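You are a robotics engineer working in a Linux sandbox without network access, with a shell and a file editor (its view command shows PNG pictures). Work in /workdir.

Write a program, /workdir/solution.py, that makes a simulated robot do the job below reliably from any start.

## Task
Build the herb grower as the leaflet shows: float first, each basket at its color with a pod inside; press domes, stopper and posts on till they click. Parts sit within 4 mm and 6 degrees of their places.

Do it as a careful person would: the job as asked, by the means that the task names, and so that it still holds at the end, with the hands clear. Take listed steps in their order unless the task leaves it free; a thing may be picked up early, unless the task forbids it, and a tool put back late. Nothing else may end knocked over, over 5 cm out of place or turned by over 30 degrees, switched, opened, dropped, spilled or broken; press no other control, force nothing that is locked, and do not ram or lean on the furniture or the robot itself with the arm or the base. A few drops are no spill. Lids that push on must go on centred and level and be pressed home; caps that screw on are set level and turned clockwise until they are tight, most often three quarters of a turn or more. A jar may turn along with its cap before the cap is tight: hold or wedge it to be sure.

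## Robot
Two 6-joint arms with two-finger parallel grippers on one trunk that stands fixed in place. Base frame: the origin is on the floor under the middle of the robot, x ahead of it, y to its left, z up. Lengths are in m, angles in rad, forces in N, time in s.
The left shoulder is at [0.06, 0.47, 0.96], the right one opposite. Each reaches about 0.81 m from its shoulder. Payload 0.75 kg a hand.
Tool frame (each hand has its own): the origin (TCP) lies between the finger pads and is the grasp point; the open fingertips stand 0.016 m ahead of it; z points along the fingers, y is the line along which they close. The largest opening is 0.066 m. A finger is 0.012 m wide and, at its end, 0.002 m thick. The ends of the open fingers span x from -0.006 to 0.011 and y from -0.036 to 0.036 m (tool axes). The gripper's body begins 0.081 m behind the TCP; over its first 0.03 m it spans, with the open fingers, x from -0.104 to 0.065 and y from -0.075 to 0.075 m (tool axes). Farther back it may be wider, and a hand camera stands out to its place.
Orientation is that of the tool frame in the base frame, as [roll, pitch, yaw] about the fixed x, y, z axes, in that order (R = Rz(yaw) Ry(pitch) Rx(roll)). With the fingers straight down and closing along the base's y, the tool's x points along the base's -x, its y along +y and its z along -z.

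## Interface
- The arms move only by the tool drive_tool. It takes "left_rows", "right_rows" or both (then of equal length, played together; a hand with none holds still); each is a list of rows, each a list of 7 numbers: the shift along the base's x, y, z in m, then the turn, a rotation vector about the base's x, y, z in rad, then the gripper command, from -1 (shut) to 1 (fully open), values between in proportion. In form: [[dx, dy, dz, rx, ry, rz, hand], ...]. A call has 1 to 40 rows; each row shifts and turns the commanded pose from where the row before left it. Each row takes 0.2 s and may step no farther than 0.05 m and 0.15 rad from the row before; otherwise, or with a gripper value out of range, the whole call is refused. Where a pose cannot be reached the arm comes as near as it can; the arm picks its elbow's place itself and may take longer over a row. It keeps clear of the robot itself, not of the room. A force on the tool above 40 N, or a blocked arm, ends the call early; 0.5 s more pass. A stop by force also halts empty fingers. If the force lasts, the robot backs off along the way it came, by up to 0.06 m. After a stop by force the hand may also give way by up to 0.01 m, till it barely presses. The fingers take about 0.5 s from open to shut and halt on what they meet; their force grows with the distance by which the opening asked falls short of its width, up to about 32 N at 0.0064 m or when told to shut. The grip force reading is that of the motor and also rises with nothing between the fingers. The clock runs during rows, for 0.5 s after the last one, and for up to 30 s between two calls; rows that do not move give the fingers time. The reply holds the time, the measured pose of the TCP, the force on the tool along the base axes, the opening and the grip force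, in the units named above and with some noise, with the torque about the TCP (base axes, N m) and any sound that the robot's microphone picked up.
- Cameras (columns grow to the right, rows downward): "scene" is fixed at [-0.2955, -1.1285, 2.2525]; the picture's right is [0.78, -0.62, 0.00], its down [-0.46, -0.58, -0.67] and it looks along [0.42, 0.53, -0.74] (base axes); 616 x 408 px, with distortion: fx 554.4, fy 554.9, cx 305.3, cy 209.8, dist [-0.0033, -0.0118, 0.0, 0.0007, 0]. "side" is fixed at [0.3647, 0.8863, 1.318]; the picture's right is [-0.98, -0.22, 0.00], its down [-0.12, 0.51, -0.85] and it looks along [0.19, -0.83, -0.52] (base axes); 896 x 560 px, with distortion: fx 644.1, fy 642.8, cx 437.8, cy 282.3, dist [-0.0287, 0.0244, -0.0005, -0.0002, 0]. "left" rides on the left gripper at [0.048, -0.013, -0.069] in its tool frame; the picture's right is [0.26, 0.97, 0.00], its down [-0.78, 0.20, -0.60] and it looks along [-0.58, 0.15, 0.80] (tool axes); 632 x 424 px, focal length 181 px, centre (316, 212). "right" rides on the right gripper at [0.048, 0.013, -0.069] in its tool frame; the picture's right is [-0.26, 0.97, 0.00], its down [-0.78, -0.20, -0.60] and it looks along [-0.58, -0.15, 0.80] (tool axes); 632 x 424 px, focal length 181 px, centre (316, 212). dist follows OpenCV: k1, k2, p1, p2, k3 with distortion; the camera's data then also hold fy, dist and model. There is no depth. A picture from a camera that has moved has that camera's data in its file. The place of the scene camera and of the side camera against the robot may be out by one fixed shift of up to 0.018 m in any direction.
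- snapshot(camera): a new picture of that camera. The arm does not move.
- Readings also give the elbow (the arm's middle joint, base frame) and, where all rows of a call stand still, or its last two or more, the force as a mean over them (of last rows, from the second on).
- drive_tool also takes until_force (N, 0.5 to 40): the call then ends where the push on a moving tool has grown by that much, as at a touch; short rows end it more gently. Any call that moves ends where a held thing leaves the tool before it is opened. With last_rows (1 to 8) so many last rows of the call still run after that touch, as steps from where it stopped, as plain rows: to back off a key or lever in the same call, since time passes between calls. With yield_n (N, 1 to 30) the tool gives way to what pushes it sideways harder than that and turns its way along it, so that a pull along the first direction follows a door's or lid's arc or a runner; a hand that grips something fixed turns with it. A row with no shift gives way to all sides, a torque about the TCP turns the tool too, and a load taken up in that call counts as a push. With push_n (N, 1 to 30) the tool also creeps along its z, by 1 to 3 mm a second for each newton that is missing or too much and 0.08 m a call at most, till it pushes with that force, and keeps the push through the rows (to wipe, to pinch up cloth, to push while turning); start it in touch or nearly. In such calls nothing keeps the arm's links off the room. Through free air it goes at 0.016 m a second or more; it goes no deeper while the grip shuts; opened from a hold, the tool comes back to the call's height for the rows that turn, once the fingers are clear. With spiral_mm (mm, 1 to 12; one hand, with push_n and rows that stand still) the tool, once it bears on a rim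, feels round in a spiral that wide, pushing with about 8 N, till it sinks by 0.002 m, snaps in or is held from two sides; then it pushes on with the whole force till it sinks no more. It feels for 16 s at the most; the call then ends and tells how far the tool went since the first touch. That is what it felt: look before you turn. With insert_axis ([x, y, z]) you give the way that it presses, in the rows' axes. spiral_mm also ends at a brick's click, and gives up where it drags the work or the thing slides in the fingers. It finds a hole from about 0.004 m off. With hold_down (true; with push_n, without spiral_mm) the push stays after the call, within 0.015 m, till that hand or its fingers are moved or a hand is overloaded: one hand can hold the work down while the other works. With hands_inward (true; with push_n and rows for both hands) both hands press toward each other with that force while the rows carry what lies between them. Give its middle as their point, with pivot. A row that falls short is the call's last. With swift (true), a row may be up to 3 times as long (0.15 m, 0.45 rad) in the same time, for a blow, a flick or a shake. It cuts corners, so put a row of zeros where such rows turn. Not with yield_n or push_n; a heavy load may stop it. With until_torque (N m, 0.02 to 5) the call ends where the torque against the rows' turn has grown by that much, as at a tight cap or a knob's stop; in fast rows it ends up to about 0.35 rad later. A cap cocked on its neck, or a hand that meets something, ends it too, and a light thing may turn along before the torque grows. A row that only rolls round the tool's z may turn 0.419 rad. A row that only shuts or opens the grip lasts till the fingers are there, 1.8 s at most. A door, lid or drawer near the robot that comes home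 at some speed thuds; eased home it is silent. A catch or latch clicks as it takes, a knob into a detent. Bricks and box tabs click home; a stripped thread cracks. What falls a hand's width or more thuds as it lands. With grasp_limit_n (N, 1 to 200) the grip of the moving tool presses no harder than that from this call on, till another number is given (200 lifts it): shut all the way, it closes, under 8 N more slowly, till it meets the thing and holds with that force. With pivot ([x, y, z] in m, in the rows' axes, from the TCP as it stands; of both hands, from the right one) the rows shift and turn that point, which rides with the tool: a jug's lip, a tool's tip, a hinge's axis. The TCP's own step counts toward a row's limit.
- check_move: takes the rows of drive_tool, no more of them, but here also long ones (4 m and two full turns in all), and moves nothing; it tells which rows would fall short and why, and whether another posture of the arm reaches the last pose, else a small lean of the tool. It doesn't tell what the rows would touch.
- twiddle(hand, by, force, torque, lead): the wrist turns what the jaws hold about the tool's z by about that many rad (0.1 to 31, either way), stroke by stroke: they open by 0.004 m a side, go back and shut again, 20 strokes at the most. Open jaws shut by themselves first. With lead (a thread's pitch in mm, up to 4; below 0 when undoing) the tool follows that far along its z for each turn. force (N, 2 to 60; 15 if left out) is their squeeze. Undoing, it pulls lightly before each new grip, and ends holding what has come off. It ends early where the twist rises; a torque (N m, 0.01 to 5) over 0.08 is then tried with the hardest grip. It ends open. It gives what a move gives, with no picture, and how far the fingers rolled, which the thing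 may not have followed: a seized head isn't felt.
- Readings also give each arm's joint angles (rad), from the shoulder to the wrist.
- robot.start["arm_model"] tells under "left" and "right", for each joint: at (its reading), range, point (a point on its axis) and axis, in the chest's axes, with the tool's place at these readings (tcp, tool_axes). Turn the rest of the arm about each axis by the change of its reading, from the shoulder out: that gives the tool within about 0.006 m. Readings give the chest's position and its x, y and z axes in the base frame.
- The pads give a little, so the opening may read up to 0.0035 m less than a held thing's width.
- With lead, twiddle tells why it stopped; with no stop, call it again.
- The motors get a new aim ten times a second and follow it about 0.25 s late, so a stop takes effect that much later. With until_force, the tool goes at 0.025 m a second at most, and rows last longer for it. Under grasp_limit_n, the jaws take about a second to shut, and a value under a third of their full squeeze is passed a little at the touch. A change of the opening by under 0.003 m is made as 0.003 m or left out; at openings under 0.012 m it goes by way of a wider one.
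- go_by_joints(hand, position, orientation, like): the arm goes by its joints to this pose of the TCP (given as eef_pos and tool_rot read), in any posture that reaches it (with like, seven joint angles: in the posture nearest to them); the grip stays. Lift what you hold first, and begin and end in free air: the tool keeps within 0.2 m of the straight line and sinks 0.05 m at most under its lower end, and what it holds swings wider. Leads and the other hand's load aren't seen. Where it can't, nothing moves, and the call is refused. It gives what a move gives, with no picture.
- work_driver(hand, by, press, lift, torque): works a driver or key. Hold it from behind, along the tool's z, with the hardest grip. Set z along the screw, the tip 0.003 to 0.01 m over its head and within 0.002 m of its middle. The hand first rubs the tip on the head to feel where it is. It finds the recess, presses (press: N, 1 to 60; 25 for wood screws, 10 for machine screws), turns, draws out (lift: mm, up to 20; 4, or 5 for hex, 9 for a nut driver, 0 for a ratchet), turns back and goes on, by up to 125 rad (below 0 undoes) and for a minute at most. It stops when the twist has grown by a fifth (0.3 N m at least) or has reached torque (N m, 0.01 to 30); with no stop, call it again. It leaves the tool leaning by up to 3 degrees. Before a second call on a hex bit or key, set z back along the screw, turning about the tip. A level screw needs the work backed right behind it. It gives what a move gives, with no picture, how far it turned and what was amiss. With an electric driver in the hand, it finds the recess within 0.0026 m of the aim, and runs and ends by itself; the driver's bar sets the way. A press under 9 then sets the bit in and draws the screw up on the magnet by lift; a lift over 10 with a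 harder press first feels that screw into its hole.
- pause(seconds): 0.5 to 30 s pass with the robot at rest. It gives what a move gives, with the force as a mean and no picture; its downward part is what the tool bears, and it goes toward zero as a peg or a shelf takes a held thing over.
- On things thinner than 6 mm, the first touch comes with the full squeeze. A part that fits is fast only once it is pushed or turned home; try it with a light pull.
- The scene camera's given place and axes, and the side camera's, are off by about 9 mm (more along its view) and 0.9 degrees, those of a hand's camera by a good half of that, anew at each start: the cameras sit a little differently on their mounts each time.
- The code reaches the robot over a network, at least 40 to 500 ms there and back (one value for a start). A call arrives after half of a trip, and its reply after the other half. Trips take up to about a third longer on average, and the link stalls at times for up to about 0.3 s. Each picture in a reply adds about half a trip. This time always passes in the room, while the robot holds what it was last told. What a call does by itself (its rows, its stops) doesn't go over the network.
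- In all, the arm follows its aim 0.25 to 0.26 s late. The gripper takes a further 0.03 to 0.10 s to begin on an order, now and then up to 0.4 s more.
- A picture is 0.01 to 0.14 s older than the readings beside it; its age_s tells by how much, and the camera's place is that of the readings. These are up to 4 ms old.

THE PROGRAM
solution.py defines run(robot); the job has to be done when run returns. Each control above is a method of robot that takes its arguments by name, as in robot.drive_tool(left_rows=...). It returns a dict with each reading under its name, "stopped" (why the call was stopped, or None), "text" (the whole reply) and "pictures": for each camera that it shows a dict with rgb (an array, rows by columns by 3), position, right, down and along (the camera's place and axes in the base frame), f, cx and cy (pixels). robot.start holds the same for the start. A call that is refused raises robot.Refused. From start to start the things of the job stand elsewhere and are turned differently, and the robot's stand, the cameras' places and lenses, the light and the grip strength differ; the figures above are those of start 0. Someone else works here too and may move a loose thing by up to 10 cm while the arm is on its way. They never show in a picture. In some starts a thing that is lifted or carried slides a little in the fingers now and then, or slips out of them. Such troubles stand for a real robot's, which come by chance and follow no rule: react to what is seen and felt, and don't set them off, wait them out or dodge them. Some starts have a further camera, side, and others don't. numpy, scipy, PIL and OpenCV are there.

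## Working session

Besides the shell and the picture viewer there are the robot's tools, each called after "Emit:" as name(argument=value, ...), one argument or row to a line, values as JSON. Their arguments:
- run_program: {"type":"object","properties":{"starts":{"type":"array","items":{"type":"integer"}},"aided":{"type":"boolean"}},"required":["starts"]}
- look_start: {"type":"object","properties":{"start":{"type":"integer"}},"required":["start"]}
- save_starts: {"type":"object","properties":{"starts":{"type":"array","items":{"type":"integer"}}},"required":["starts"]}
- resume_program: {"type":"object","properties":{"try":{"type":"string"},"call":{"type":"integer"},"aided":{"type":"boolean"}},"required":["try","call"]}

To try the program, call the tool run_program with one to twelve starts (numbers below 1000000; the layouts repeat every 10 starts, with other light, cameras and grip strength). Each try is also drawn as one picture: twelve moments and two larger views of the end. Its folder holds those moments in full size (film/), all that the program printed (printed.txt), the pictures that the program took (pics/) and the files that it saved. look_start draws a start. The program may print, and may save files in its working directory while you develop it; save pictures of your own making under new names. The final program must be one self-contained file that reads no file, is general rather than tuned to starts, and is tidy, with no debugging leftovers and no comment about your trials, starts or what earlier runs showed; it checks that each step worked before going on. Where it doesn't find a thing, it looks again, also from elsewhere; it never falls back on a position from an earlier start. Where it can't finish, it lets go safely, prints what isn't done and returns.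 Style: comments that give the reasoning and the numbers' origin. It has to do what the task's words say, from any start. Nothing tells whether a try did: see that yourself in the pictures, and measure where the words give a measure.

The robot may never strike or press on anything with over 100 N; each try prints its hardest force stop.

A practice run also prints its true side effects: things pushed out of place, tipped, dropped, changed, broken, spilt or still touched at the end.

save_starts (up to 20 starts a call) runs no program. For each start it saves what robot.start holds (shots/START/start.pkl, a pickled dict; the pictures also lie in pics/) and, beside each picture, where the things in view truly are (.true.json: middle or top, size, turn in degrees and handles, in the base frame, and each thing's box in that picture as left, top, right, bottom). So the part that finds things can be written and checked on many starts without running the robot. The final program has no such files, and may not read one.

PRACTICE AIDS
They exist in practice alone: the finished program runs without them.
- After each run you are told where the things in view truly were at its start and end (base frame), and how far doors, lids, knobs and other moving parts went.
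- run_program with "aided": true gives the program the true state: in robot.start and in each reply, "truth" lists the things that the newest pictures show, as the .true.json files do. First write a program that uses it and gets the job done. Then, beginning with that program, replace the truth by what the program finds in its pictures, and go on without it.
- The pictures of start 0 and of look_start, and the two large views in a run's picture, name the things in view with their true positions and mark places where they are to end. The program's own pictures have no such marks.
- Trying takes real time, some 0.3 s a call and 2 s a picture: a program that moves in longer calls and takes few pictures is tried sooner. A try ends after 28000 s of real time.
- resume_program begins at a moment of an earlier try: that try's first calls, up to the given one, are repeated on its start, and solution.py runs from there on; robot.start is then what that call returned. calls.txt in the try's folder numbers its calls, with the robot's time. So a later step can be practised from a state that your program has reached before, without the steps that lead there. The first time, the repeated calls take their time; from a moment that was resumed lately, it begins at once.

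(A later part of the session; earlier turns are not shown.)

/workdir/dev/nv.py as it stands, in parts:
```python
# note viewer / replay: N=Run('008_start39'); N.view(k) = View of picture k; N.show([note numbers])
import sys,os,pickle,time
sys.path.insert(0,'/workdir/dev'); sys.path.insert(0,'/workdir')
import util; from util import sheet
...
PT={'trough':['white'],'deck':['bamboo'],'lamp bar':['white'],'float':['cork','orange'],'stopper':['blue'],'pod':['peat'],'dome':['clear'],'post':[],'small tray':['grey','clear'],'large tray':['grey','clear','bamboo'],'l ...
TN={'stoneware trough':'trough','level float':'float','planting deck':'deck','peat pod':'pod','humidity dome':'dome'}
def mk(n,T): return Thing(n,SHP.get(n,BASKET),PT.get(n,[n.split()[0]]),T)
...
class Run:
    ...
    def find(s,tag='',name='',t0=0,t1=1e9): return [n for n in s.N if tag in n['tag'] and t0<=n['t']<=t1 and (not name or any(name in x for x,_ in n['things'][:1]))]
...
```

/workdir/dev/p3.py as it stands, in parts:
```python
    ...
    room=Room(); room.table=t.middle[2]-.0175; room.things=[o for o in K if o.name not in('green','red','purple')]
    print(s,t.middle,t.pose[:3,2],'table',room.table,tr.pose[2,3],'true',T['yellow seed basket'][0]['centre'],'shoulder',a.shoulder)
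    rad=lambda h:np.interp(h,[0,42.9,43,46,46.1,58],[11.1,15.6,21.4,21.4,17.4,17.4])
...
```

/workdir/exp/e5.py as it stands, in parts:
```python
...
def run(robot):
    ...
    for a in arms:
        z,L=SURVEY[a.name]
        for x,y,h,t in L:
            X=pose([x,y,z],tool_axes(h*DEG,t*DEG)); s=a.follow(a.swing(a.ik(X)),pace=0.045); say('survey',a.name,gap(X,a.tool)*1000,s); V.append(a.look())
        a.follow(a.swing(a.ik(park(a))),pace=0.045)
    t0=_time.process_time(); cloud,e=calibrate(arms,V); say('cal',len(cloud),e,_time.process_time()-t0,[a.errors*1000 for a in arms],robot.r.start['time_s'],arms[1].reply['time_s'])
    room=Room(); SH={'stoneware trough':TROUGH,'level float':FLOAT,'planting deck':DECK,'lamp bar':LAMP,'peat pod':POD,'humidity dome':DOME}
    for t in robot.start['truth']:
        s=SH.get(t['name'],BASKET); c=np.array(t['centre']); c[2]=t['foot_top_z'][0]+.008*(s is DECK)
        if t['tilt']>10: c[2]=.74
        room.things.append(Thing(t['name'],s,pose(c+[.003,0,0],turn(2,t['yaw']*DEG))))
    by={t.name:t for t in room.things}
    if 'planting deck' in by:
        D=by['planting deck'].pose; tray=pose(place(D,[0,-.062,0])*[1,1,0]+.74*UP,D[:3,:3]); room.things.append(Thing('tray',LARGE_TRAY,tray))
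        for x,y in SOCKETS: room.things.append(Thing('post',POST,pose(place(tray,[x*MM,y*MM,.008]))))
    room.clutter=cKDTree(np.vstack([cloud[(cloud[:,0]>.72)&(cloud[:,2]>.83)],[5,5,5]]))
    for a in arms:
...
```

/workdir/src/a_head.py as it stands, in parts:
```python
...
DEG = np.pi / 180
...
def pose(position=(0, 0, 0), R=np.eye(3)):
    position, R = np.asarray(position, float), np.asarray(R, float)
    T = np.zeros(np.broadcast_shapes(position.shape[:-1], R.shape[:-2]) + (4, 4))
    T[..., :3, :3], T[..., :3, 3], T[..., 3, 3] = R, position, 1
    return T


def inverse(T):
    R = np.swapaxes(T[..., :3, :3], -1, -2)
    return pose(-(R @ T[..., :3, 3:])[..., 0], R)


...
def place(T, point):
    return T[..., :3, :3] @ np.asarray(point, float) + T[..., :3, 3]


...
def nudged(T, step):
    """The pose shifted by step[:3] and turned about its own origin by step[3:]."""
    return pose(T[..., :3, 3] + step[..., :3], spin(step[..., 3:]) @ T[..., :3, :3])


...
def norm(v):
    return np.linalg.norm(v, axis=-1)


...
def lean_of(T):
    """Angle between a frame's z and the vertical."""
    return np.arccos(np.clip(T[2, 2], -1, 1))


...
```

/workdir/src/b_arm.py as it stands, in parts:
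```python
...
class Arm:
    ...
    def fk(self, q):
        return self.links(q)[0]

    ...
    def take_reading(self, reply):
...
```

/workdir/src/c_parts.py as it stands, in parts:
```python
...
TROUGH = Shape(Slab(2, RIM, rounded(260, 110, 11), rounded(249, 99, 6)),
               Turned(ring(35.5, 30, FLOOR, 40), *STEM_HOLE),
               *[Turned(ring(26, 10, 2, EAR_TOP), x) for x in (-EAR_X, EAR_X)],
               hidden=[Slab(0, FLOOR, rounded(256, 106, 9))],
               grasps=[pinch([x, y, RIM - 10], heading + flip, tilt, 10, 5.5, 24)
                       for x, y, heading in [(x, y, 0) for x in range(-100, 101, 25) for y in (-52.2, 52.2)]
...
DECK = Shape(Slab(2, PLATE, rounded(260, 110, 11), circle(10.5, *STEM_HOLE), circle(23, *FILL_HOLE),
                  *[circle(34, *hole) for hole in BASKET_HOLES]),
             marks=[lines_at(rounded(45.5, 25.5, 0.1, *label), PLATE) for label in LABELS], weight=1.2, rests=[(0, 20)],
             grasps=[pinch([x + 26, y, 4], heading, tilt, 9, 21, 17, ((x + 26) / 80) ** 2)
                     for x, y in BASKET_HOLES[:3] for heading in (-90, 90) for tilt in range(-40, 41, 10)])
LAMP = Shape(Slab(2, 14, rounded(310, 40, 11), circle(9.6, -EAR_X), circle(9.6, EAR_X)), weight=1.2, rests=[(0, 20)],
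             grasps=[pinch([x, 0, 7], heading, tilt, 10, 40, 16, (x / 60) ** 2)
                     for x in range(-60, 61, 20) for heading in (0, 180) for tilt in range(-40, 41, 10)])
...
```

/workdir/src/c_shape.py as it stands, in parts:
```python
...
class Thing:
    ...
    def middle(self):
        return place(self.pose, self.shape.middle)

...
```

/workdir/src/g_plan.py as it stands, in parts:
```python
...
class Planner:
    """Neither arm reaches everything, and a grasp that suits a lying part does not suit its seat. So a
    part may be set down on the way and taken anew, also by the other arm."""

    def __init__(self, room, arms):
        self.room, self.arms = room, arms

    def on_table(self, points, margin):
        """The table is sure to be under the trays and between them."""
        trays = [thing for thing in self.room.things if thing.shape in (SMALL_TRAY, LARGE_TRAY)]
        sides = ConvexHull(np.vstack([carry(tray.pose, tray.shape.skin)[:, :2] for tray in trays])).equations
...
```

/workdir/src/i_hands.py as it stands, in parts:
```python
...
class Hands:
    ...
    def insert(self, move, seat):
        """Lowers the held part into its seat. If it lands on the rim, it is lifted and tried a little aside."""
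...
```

View /workdir/v/a.png

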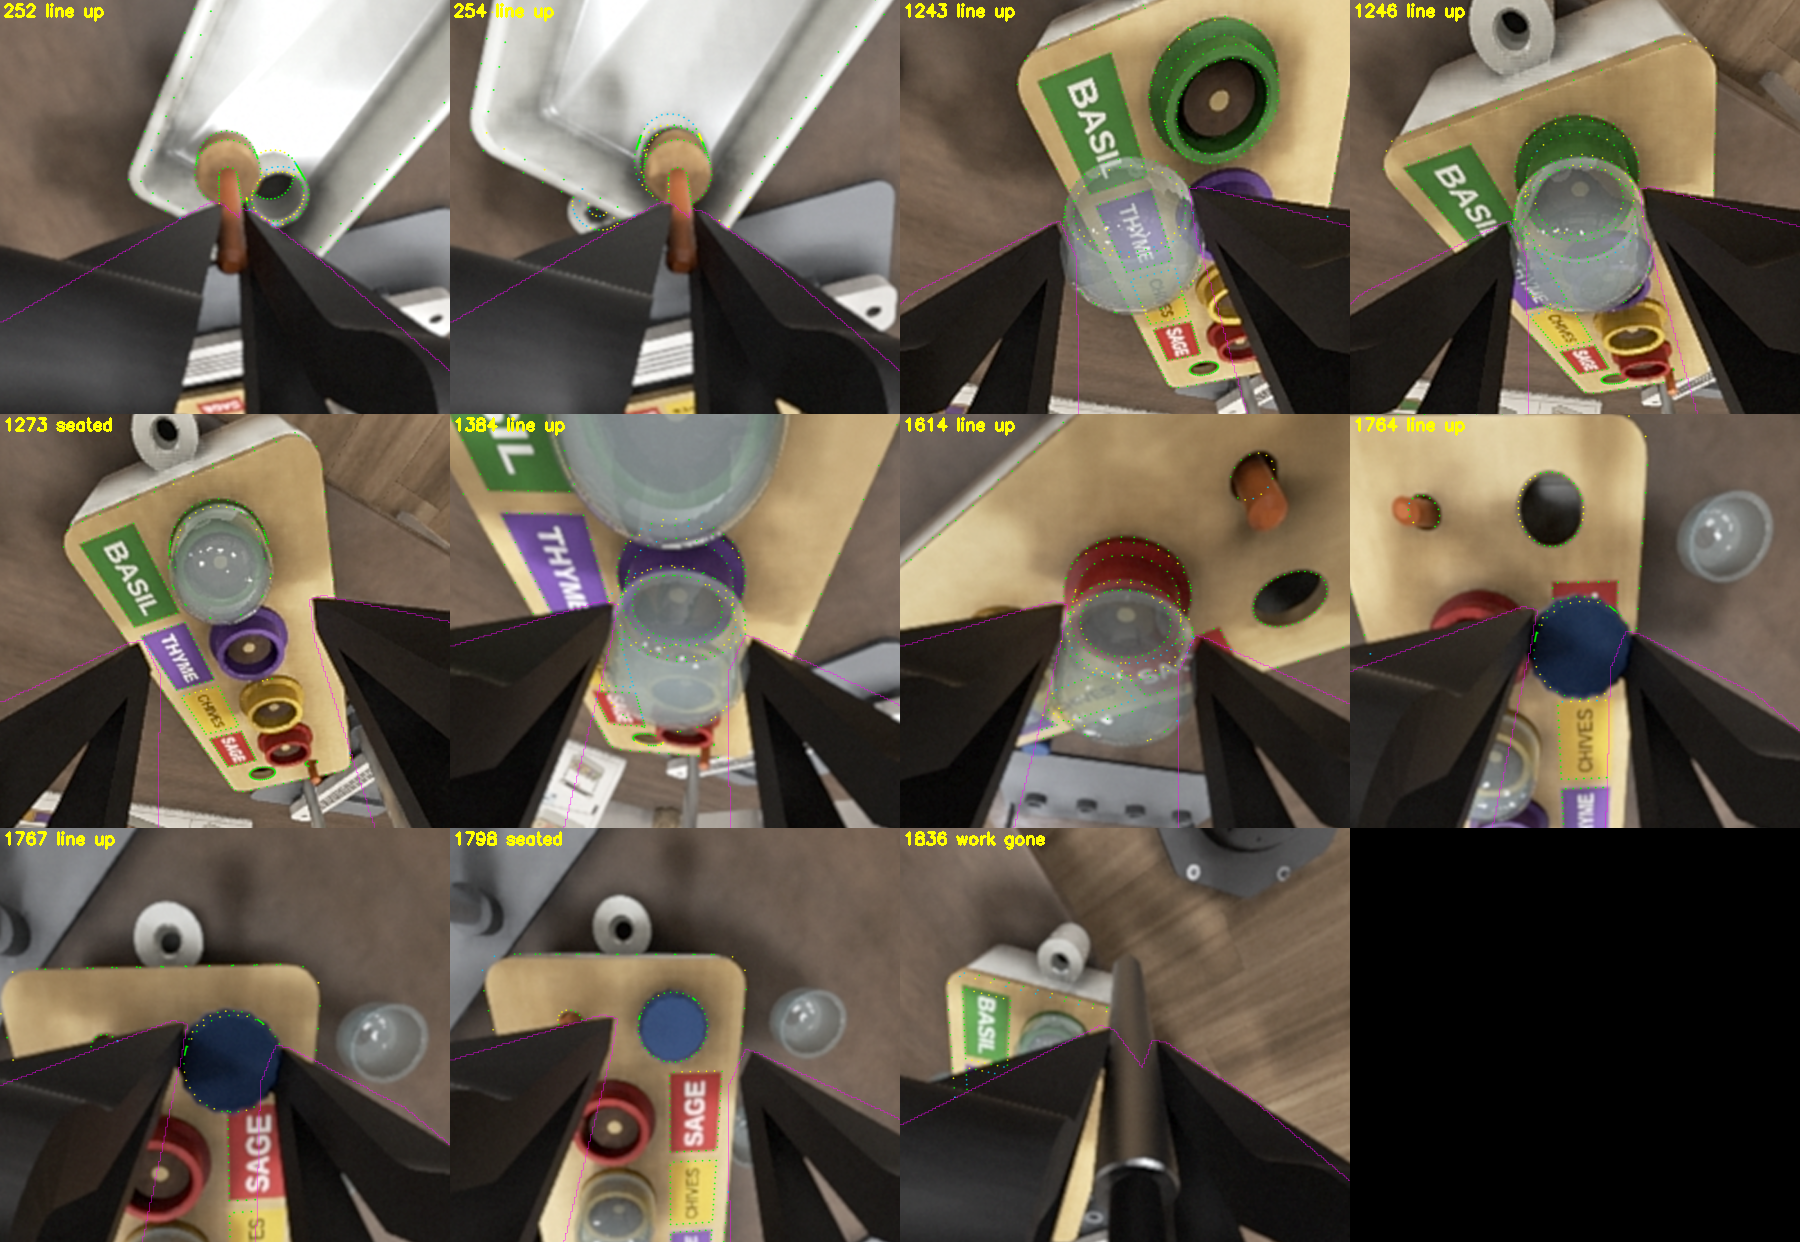

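```bash
cd /workdir/dev && cat >> nv.py <<'EOF'
def tname(n): return {'trough':'stoneware trough','float':'level float','deck':'planting deck','pod':'peat pod','dome':'humidity dome'}.get(n,n.replace(' basket',' seed basket'))
def nearest_truth(L,t):
    c=[x for x in L or [] if x['name']==tname(t.name)]
    return min(c,key=lambda x:norm(t.middle-x['centre'])) if c else None
def tcentre(t): return t.middle-(.003+.001)*t.pose[:3,2]*(t.shape is DECK)-.001*t.pose[:3,2]*(t.shape in(TROUGH,LAMP))*0
def gauge(r,arm):
    """rigid map from my frame to the true one, from all close looks of this arm"""
    A=[];B=[]
    for n in r.N:
        if n['tag'] in('inspect','hover','set down','stock') and (r.P[n['k']]['cam']==arm or n['tag']=='stock'):
            for x in (n['things'] if n['tag']!='stock' else n['room']):
                t=mk(*x); tr=nearest_truth(r.P[n['k']]['truth'] if n['tag']!='stock' else r.L[0][2]['truth'],t)
                if tr and tr['tilt']<3 and norm(t.middle-tr['centre'])<.02 and (n['tag']!='stock' or (t.middle[1]>-.05)==(arm=='left')): A.append(tcentre(t)); B.append(tr['centre'])
    A,B=np.array(A),np.array(B); m=A.mean(0); J=np.concatenate([np.tile(np.eye(3),(len(A),1,1)),np.cross(np.eye(3)[None],(A-m)[:,None]).transpose(0,2,1)],2).reshape(-1,6)
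    x=np.linalg.solve(J.T@J+np.diag([0,0,0,.05,.05,.003]),J.T@(B-A).ravel()); return nudged(pose(m),x)@pose(-m),np.std((B-A).ravel()-J@x)
EOF
cat > /tmp/q.py <<'EOF'
import sys; sys.path.insert(0,'/workdir/dev')
from nv import *
for s in sys.argv[1:]:
    r=Run(f'008_start{s}'); G={a:gauge(r,a) for a in('left','right')}; print(s,{a:(g[1]*1000).round(1) for a,g in G.items()}); last=None
    for n in r.find('held'):
        t=mk(*n['things'][0]); tr=nearest_truth(r.P[n['k']]['truth'],t)
        if not tr: continue
        cam=r.P[n['k']]['cam']; a=r.arms[cam]; T=a.fk(n['read']+a.errors[:6]); e=place(inverse(G[cam][0]),tr['centre'])-tcentre(t)
        true_in_tool=place(inverse(T),place(inverse(G[cam][0]),tr['centre']))
        if (t.name,cam)!=last: print(f"\n {n['t']:.0f} {t.name} {cam[0]}",end=': ')
        last=(t.name,cam); print(f"{true_in_tool*1000} e{e@T[:3,:3]*1000} {lean_of(t.pose)/DEG:.0f}/{tr['tilt']}",end=' | ')
EOF
python /tmp/q.py 39 | cut -c1-330
```

```text
39 {'left': np.float64(1.5), 'right': np.float64(1.1)}

 200 float r: [-4.7 -0.5 38.7] e[ 1.   0.1 -3.3] 1/0 | [-4.6 -0.3 38.3] e[ 1.4  0.  -4.8] 0/1 | 
 239 float l: [ 1.8 -0.7 37.3] e[ 0.8 -0.9 -5.4] 1/0 | [ 2.3 -0.9 36.7] e[-0.2 -1.3 -3.3] 2/1 | [ 2.3 -0.1 36.4] e[-0.3 -0.5  0.9] 4/2 | [ 2.2  0.6 36.5] e[-1.5 -0.2 -0.2] 1/2 | [ 3.3 -0.  36.9] e[-0.7 -0.8  0.3] 2/3 | [ 3.7  0.3 36.3] e[-0.1 -0.4 -0.7] 1/1 | 
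 320 deck l: [-7.5 22.4  8.5] e[-1.4  0.2 -1.9] 2/0 | [-6.6 21.2 11.5] e[-0.5 -0.9 -0.7] 2/2 | [-6.2 22.  11.3] e[-0.9  0.1 -1.1] 2/0 | 
 383 purple basket r: [-9.9  1.1 32.5] e[-0.   1.3 -1.3] 0/0 | [-8.  -0.2 32.9] e[ 0.9  0.2 -0.9] 1/0 | [-8.   0.1 32.7] e[ 0.5  0.2 -0.8] 0/1 | [-9.1 -0.2 33. ] e[-0.4  0.3 -0.3] 1/1 | 
 453 red basket r: [ 1.2  0.8 33.8] e[ 0.4  1.1 -0.5] 0/0 | [ 0.6  0.6 32.7] e[ 0.1  0.3 -2.4] 0/0 | 
 573 red basket l: [-7.8  1.  34.8] e[-1.3  0.8 -2.1] 4/0 | [-7.7  0.1 35.2] e[ 0.1 -0.3 -0.1] 5/5 | [-7.3  0.2 35.3] e[ 0.8 -0.3 -0.3] 0/0 | 
 625 green basket r: [-0.2 -0.1 33.2] e[ 0.8  0.7 -1.8] 2/0 | [ 0.6 -0.2 33.1] e[ 1.1  0.4 -1.6] 1/3 | [ 0.8  0.1 33.7] e[ 1.3  0.8 -0.4] 0/2 | 
 681 yellow basket r: [21.3 -9.6  1.6] e[ 1.2 -9.7  6.7] 91/77 | [21.2 -8.6  0.9] e[ 1.  -8.4  5. ] 77/59 | 
 732 yellow basket l: [-12.9   0.1  33.2] e[-0.  -0.2  0.8] 76/77 | [-14.8   0.8  33. ] e[-2.2  0.8  0.6] 1/1 | [ 0.6  0.3 36.9] e[-1.8  0.  -0.2] 1/0 | [ 1.5  0.7 37.2] e[-0.6  0.5 -0.4] 1/1 | [ 2.3  0.3 37.4] e[ 0.1  0.4 -0.4] 1/1 | 
 826 pod r: [-1.6  0.1 27.1] e[ 0.8  1.  -4.5] 1/0 | [-1.4 -0.6 26.8] e[ 0.8  0.2 -3.6] 1/1 | [-0.7  0.4 27.4] e[ 0.7  0.6 -3. ] 0/1 | [-1.4  0.5 27. ] e[ 1.2  0.5 -4.5] 1/0 | [-1.2  0.6 27.4] e[ 2.5  1.2 -5.4] 1/0 | 
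 914 pod l: [-2.9  0.2 24. ] e[-0.3 -0.1 -2.1] 0/1 | [-3.6 -0.1 23.4] e[-1.1 -0.5 -2.2] 1/0 | [-3.3 -0.5 24. ] e[-2.3 -1.4 -2.5] 4/0 | 
 978 pod r: [-2.1  0.8 27.9] e[ 1.4  1.6 -4.3] 1/1 | [-2.1  0.4 27. ] e[ 1.2  1.2 -4.6] 0/1 | 
 1022 pod l: [ 4.1 -0.4 23.1] e[-0.7 -0.8 -6.5] 0/1 | [ 5.   0.1 23.9] e[ 1.7 -0.7 -3.4] 1/1 | [ 4.7  0.3 22.9] e[ 1.2 -0.2 -3.8] 1/2 | 
 1077 pod r: [-6.9  1.  29.1] e[ 1.4  1.2 -2.3] 1/2 | [-7.5  0.7 28.6] e[ 0.9  1.  -2.8] 1/2 | 
 1147 pod l: [-2.3  0.7 25.8] e[ 0.2  0.6 -2.5] 1/0 | [-2.6  0.8 26.3] e[ 0.1  0.6 -2. ] 0/1 | [-2.4  0.9 26.1] e[ 2.2  0.1 -4.3] 1/1 | 
 1200 dome r: [-0.8 -0.4  6.3] e[-0.5 -0.1  1.8] 1/0 | [-1.   0.1  6.2] e[-0.8  0.2  2. ] 1/2 | [-2.7 -0.3  8.7] e[-0.5 -0.2  1.2] 1/0 | [-2.9 -0.2  8.6] e[-0.2 -0.2  0.9] 5/1 | [-3.3  0.2  8.4] e[-1.1  0.5  1.4] 5/6 | [0.  0.3 6.8] e[-0.   0.2  1.8] 2/0 | [-0.4  0.4  6.1] e[-0.8  0.7  1.7] 0/2 | 
 1376 dome l: [-2.7 -0.7  8.6] e[-0.7  0.2  2.4] 3/0 | [-2.7 -0.1  9. ] e[-0.7  0.6  2.9] 0/3 | [-3.5  0.5  9.2] e[-2.3  2.4  4.9] 1/3 | 
 1452 dome r: [1.  0.7 8.9] e[-0.6  1.1  2.8] 1/0 | [ 1.  -0.3  8.2] e[-0.  -0.2  2.2] 2/1 | 
 1492 dome l: [-3.  -1.1  9.3] e[-1.1 -1.5  1.2] 4/0 | [-2.7 -0.4  9.1] e[-0.3 -0.2  2. ] 5/3 | [-2.   0.8  9.1] e[0.  0.8 2.1] 2/1 | 
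 1560 dome r: [1.6 0.7 7.6] e[-1.5  1.6  4.7] 5/0 | [1.6 0.3 7.7] e[-0.7  0.9  2.7] 2/5 | 
 1606 dome l: [-6.1  0.   5. ] e[-1.5  0.8  2.6] 1/0 | [-7.6 -0.3  5.3] e[-4.   0.3  2.3] 4/1 | [-7.9 -0.4  5.2] e[-4.1  0.1  2.5] 0/3 | 
```

```bash
cd /workdir/dev && cat > /tmp/q.py <<'EOF'
import sys; sys.path.insert(0,'/workdir/dev')
from nv import *
r=Run('008_start39'); print({t['name']:(t['size'],round(t['foot_top_z'][1]-t['foot_top_z'][0],3)) for t in r.L[0][2]['truth']})
for s in (30,31,34,35,36):
    r=Run(f'008_start{s}'); G=gauge(r,'left')[0]; n=r.find('held','deck')[0]; a=r.arms['left']; print('\n',s,end=' ')
    for k in range(n['k'],min(n['k']+45,len(r.P))):
        p=r.P[k]; tr=[t for t in p['truth'] or [] if 'deck' in t['name']]
        if p['cam']!='left' or not tr: continue
        a.take_reading(p['read']); c=place(inverse(a.tool),place(inverse(G),tr[0]['centre']))
        if (k-n['k'])<6 or k%3==0: print(f"{p['read']['time_s']:.0f}:{(c*1000).round()}w{a.opening*1000:.1f}",end=' ')
        if a.opening<.005: break
EOF
python /tmp/q.py | cut -c1-900; grep -hE "heard|stopped" ../runs/008_start3[0-8]/out.txt | cut -c1-200; grep -hE "lower|seated" ../runs/008_start3[01245]/out.txt | grep -vE "lower (26|35|16)|\[[0-9]+\]" | cut -c1-75 | head -50
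```

```text
{'stoneware trough': ([0.308, 0.11, 0.066], 0.066), 'level float': ([0.027, 0.027, 0.085], 0.085), 'planting deck': ([0.26, 0.11, 0.014], 0.014), 'green seed basket': ([0.043, 0.043, 0.058], 0.058), 'peat pod': ([0.025, 0.025, 0.047], 0.047), 'purple seed basket': ([0.043, 0.043, 0.058], 0.058), 'yellow seed basket': ([0.043, 0.043, 0.058], 0.07), 'red seed basket': ([0.043, 0.043, 0.058], 0.058), 'lamp bar': ([0.31, 0.04, 0.016], 0.015), 'humidity dome': ([0.041, 0.041, 0.032], 0.031)}

 30 291:[-7. 23.  9.]w16.9 300:[-7. 22.  8.]w16.9 303:[-7. 23.  8.]w16.9 307:[-7. 24.  9.]w16.9 314:[-9. 22. 11.]w16.9 321:[-4. 20. 13.]w16.9 327:[-8. 23. 14.]w16.9 343:[-5. 24. 15.]w16.9 363:[-5. 20. 15.]w16.9 377:[-4. 23. 18.]w16.9 472:[-1. 20. 20.]w16.9 489:[-1. 24. 24.]w16.8 506:[-1. 21. 24.]w16.8 521:[ 0. 24. 23.]w16.8 
 31 282:[-6. 23. 10.]w17.0 292:[-5. 22.  9.]w17.0 294:[-5. 22.  9.]w17.0 297:[-4. 21.  9.]w17.0 303:[-6. 24.  9.]w17.0 309:[-4. 21.  9.]w17.0 316:[-7. 24. 10.]w17.0 334:[-6. 23. 15.]w17.0 353:[-5. 21. 15.]w17.0 365:[-6. 23. 15.]w17.0 456:[-3. 22. 17.]w17.0 476:[-6. 23. 19.]w17.0 492:[-5. 21. 20.]w17.0 505:[-4. 23. 22.]w17.0 
 34 350:[-7. 21.  6.]w16.8 366:[-7. 22. 11.]w16.8 369:[-7. 23. 11.]w16.8 373:[-6. 22. 11.]w16.8 380:[-5. 22. 10.]w16.8 390:[-5. 21. 11.]w16.8 401:[-8. 22. 10.]w16.8 416:[-7. 23. 11.]w16.8 438:[-6. 21. 13.]w16.8 452:[-6. 21. 14.]w16.8 526:[-6. 21. 14.]w16.8 544:[-5. 21. 14.]w16.8 559:[-7. 23. 13.]w16.8 578:[-7. 22. 13.]w16.8 592:[-6. 22. 15.]w16.8 
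 35 377:[-6. 22.  8.]w16.8 392:[-6. 23. 10.]w16.8 395:[-5. 23.  9.]w16.8 399:[-5. 24. 10.]w16.8 406:[-3. 22.  9.]w16.8 414:[-6. 24.  9.]w16.8 431:[-3. 22.  9.]w16.8 443:[-8. 22.  9.]w16.8 465:[-5. 20. 10.]w16.8 482:[-6. 20. 10.]w16.8 550:[-6. 24.  9.]w16.8 572:[-4. 20.  9.]w16.8 589:[-3. 22.  9.]w16.8 603:[-4. 20. 10.]w16.8 
 36 236:[ 10. -20.   9.]w17.1 248:[  9. -23.  11.]w17.1 251:[  9. -24.  10.]w17.1 257:[  9. -21.  10.]w17.1 264:[  8. -20.  11.]w17.1 270:[ 10. -22.  10.]w17.1 281:[ 10. -22.  10.]w17.1 294:[  6. -22.  10.]w17.1 314:[  8. -24.  11.]w17.1 331:[  6. -24.  11.]w17.1 398:[ 11. -23.   9.]w17.1 417:[ 10. -24.  11.]w17.1 430:[  6. -23.  12.]w17.1 449:[  6. -23.  12.]w17.1 465:[  6. -22.  12.]w17.1 
768    ! 277 heard: thud, thud, thud | stopped in row 20 (left hand): the held thing left the tool; the commanded pose is now the measured one
768 TROUBLE the left arm was stopped on its way (stopped in row 20 (left hand): the held thing left the tool; the commanded pose is now the measured one)
781    ! 313 stopped in row 5 (left hand): the held thing left the tool; the commanded pose is now the measured one
781 TROUBLE the left arm was stopped on its way (stopped in row 5 (left hand): the held thing left the tool; the commanded pose is now the measured one)
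262 lower -1.5 0.25 [ 0.4 -1.4  0.2 -2.4 -2.8 -1.5] [-6.1, 2.4, 7.4]
268 seated? float True [-1.6 -2.8 -1.3] 2.7
214 lower -1.5 3.47 [ 0.5  0.4  3.4 -0.  -6.4 -0. ] [-0.2, -0.1, 7.7]
224 lower -1.5 3.62 [-0.3  0.7  3.6  0.1 -2.   3.7] [-3.9, -5.0, 8.6]
234 lower -1.5 3.42 [-0.7  0.7  3.4  5.7 -4.2  4.3] [2.9, 8.3, 9.9]
242 lower -1.5 3.43 [ 0.4  0.6  3.4  1.5 -3.6 -2.9] [-1.4, -1.7, 7.8]
252 lower -1.5 2.91 [ 0.9  0.3  2.9 -6.  -5.9 -2.3] [4.3, 7.9, 11.0]
257 seated? float True [1.3 1.3 0.3] 0.79
274 lower -1.5 2.11 [ 0.5 -0.7  2.1  0.5 -0.8 -5.8] [-4.7, -3.0, 8.3]
280 seated? float True [-0.4  0.3 -0.3] 0.55
330 lower -1.5 2.04 [ 0.3 -1.4  2.  -6.8 -3.4 -2.3] [-5.2, 4.7, 4.2]
335 seated? deck True [ 0.4 -2.1 -1.5] 0.2
402 lower -1.5 0.73 [-0.1  0.3  0.7  6.3 -3.8  2.8] [10.6, 8.1, 9.3]
407 seated? red basket True [-0.7 -0.5  2.1] 0.36
256 lower -1.5 4.44 [ 0.8  0.2  4.4 -4.  -6.   3.1] [5.1, -4.8, 13.0]
270 lower -1.5 4.54 [ 1.3  0.5  4.5  0.5  0.6 -0.7] [2.7, -1.3, 10.2]
282 lower -1.5 5.07 [ 0.7  0.   5.1 -2.4 -3.3 -0.3] [0.7, -0.1, 13.5]
293 lower -1.5 7.4 [  1.9  -0.4   7.4  -2.2 -11.7   1.5] [5.9, -4.6, 14.3]
306 lower -1.5 10.66 [  3.2  -1.3  10.7  -8.4 -10.3  -1.7] [7.1, -5.8, 18.5
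318 lower -1.5 1.84 [ 1.7  0.5  1.9 -3.8 -3.   9. ] [4.1, -2.1, 10.8]
325 seated? float True [2.8 1.7 1.1] 0.38
273 lower -1.5 4.27 [ 1.2  1.3  4.3 -0.  -5.3  1.7] [-3.5, 3.4, 11.2]
285 lower -1.5 3.84 [ 1.1  0.4  3.8 -2.1 -5.7  0.7] [1.5, -0.5, 11.0]
296 lower -1.5 3.58 [ 0.4 -0.3  3.6 -0.6 -0.6  0.8] [-0.2, -0.7, 13.5]
308 lower -1.5 5.15 [  2.    0.4   5.1  -4.6 -11.   -1.1] [2.7, -2.5, 13.1]
317 lower -1.5 3.26 [ 2.1 -0.6  3.3 -5.4 -5.5  1.1] [3.6, -1.7, 12.8]
326 lower -1.5 3.54 [ 0.6  0.2  3.5  2.6 -0.1  2.2] [0.5, 1.2, 12.7]
338 lower -1.5 3.13 [ 1.1  0.3  3.1 -0.  -4.2  3.1] [0.9, 0.2, 12.6]
349 lower -1.5 2.33 [1.2 1.2 2.3 3.4 1.1 2.2] [-0.2, 0.6, 11.3]
355 seated? float True [0.2 0.1 1.7] 0.12
```

```bash
cd /workdir && ls && wc -l src/* && cat build.sh
```

```text
__pycache__
build.sh
dev
exp
kinfit.py
pics
runs
servofit.py
sfm.py
shots
solution.py
src
start0
tab.py
track.py
util.py
v
   103 src/a_head.py
   246 src/b_arm.py
    50 src/c_parts.py
   183 src/c_shape.py
   117 src/c_view.py
    98 src/d_calib.py
    25 src/dev_log.py
   155 src/e_find.py
    45 src/e_fit.py
   114 src/f_room.py
   201 src/g_plan.py
   145 src/h_eyes.py
   204 src/i_hands.py
   162 src/j_job.py
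  1848 total
#!/bin/bash
# build.sh [extra exp files] : concatenates src/*.py into solution.py; FINAL=1 strips the dev parts
cd /workdir; : > solution.py
for n in a_head b_arm c_shape c_parts c_view d_calib e_fit e_find f_room g_plan h_eyes i_hands j_job; do cat src/$n.py >> solution.py; done
if [ -n "$FINAL" ]; then sed -i '/#dev$/d' solution.py; else cat src/dev_log.py >> solution.py; for n in "$@"; do cat exp/$n.py >> solution.py; done; fi
python -m py_compile solution.py && wc -l solution.py
```

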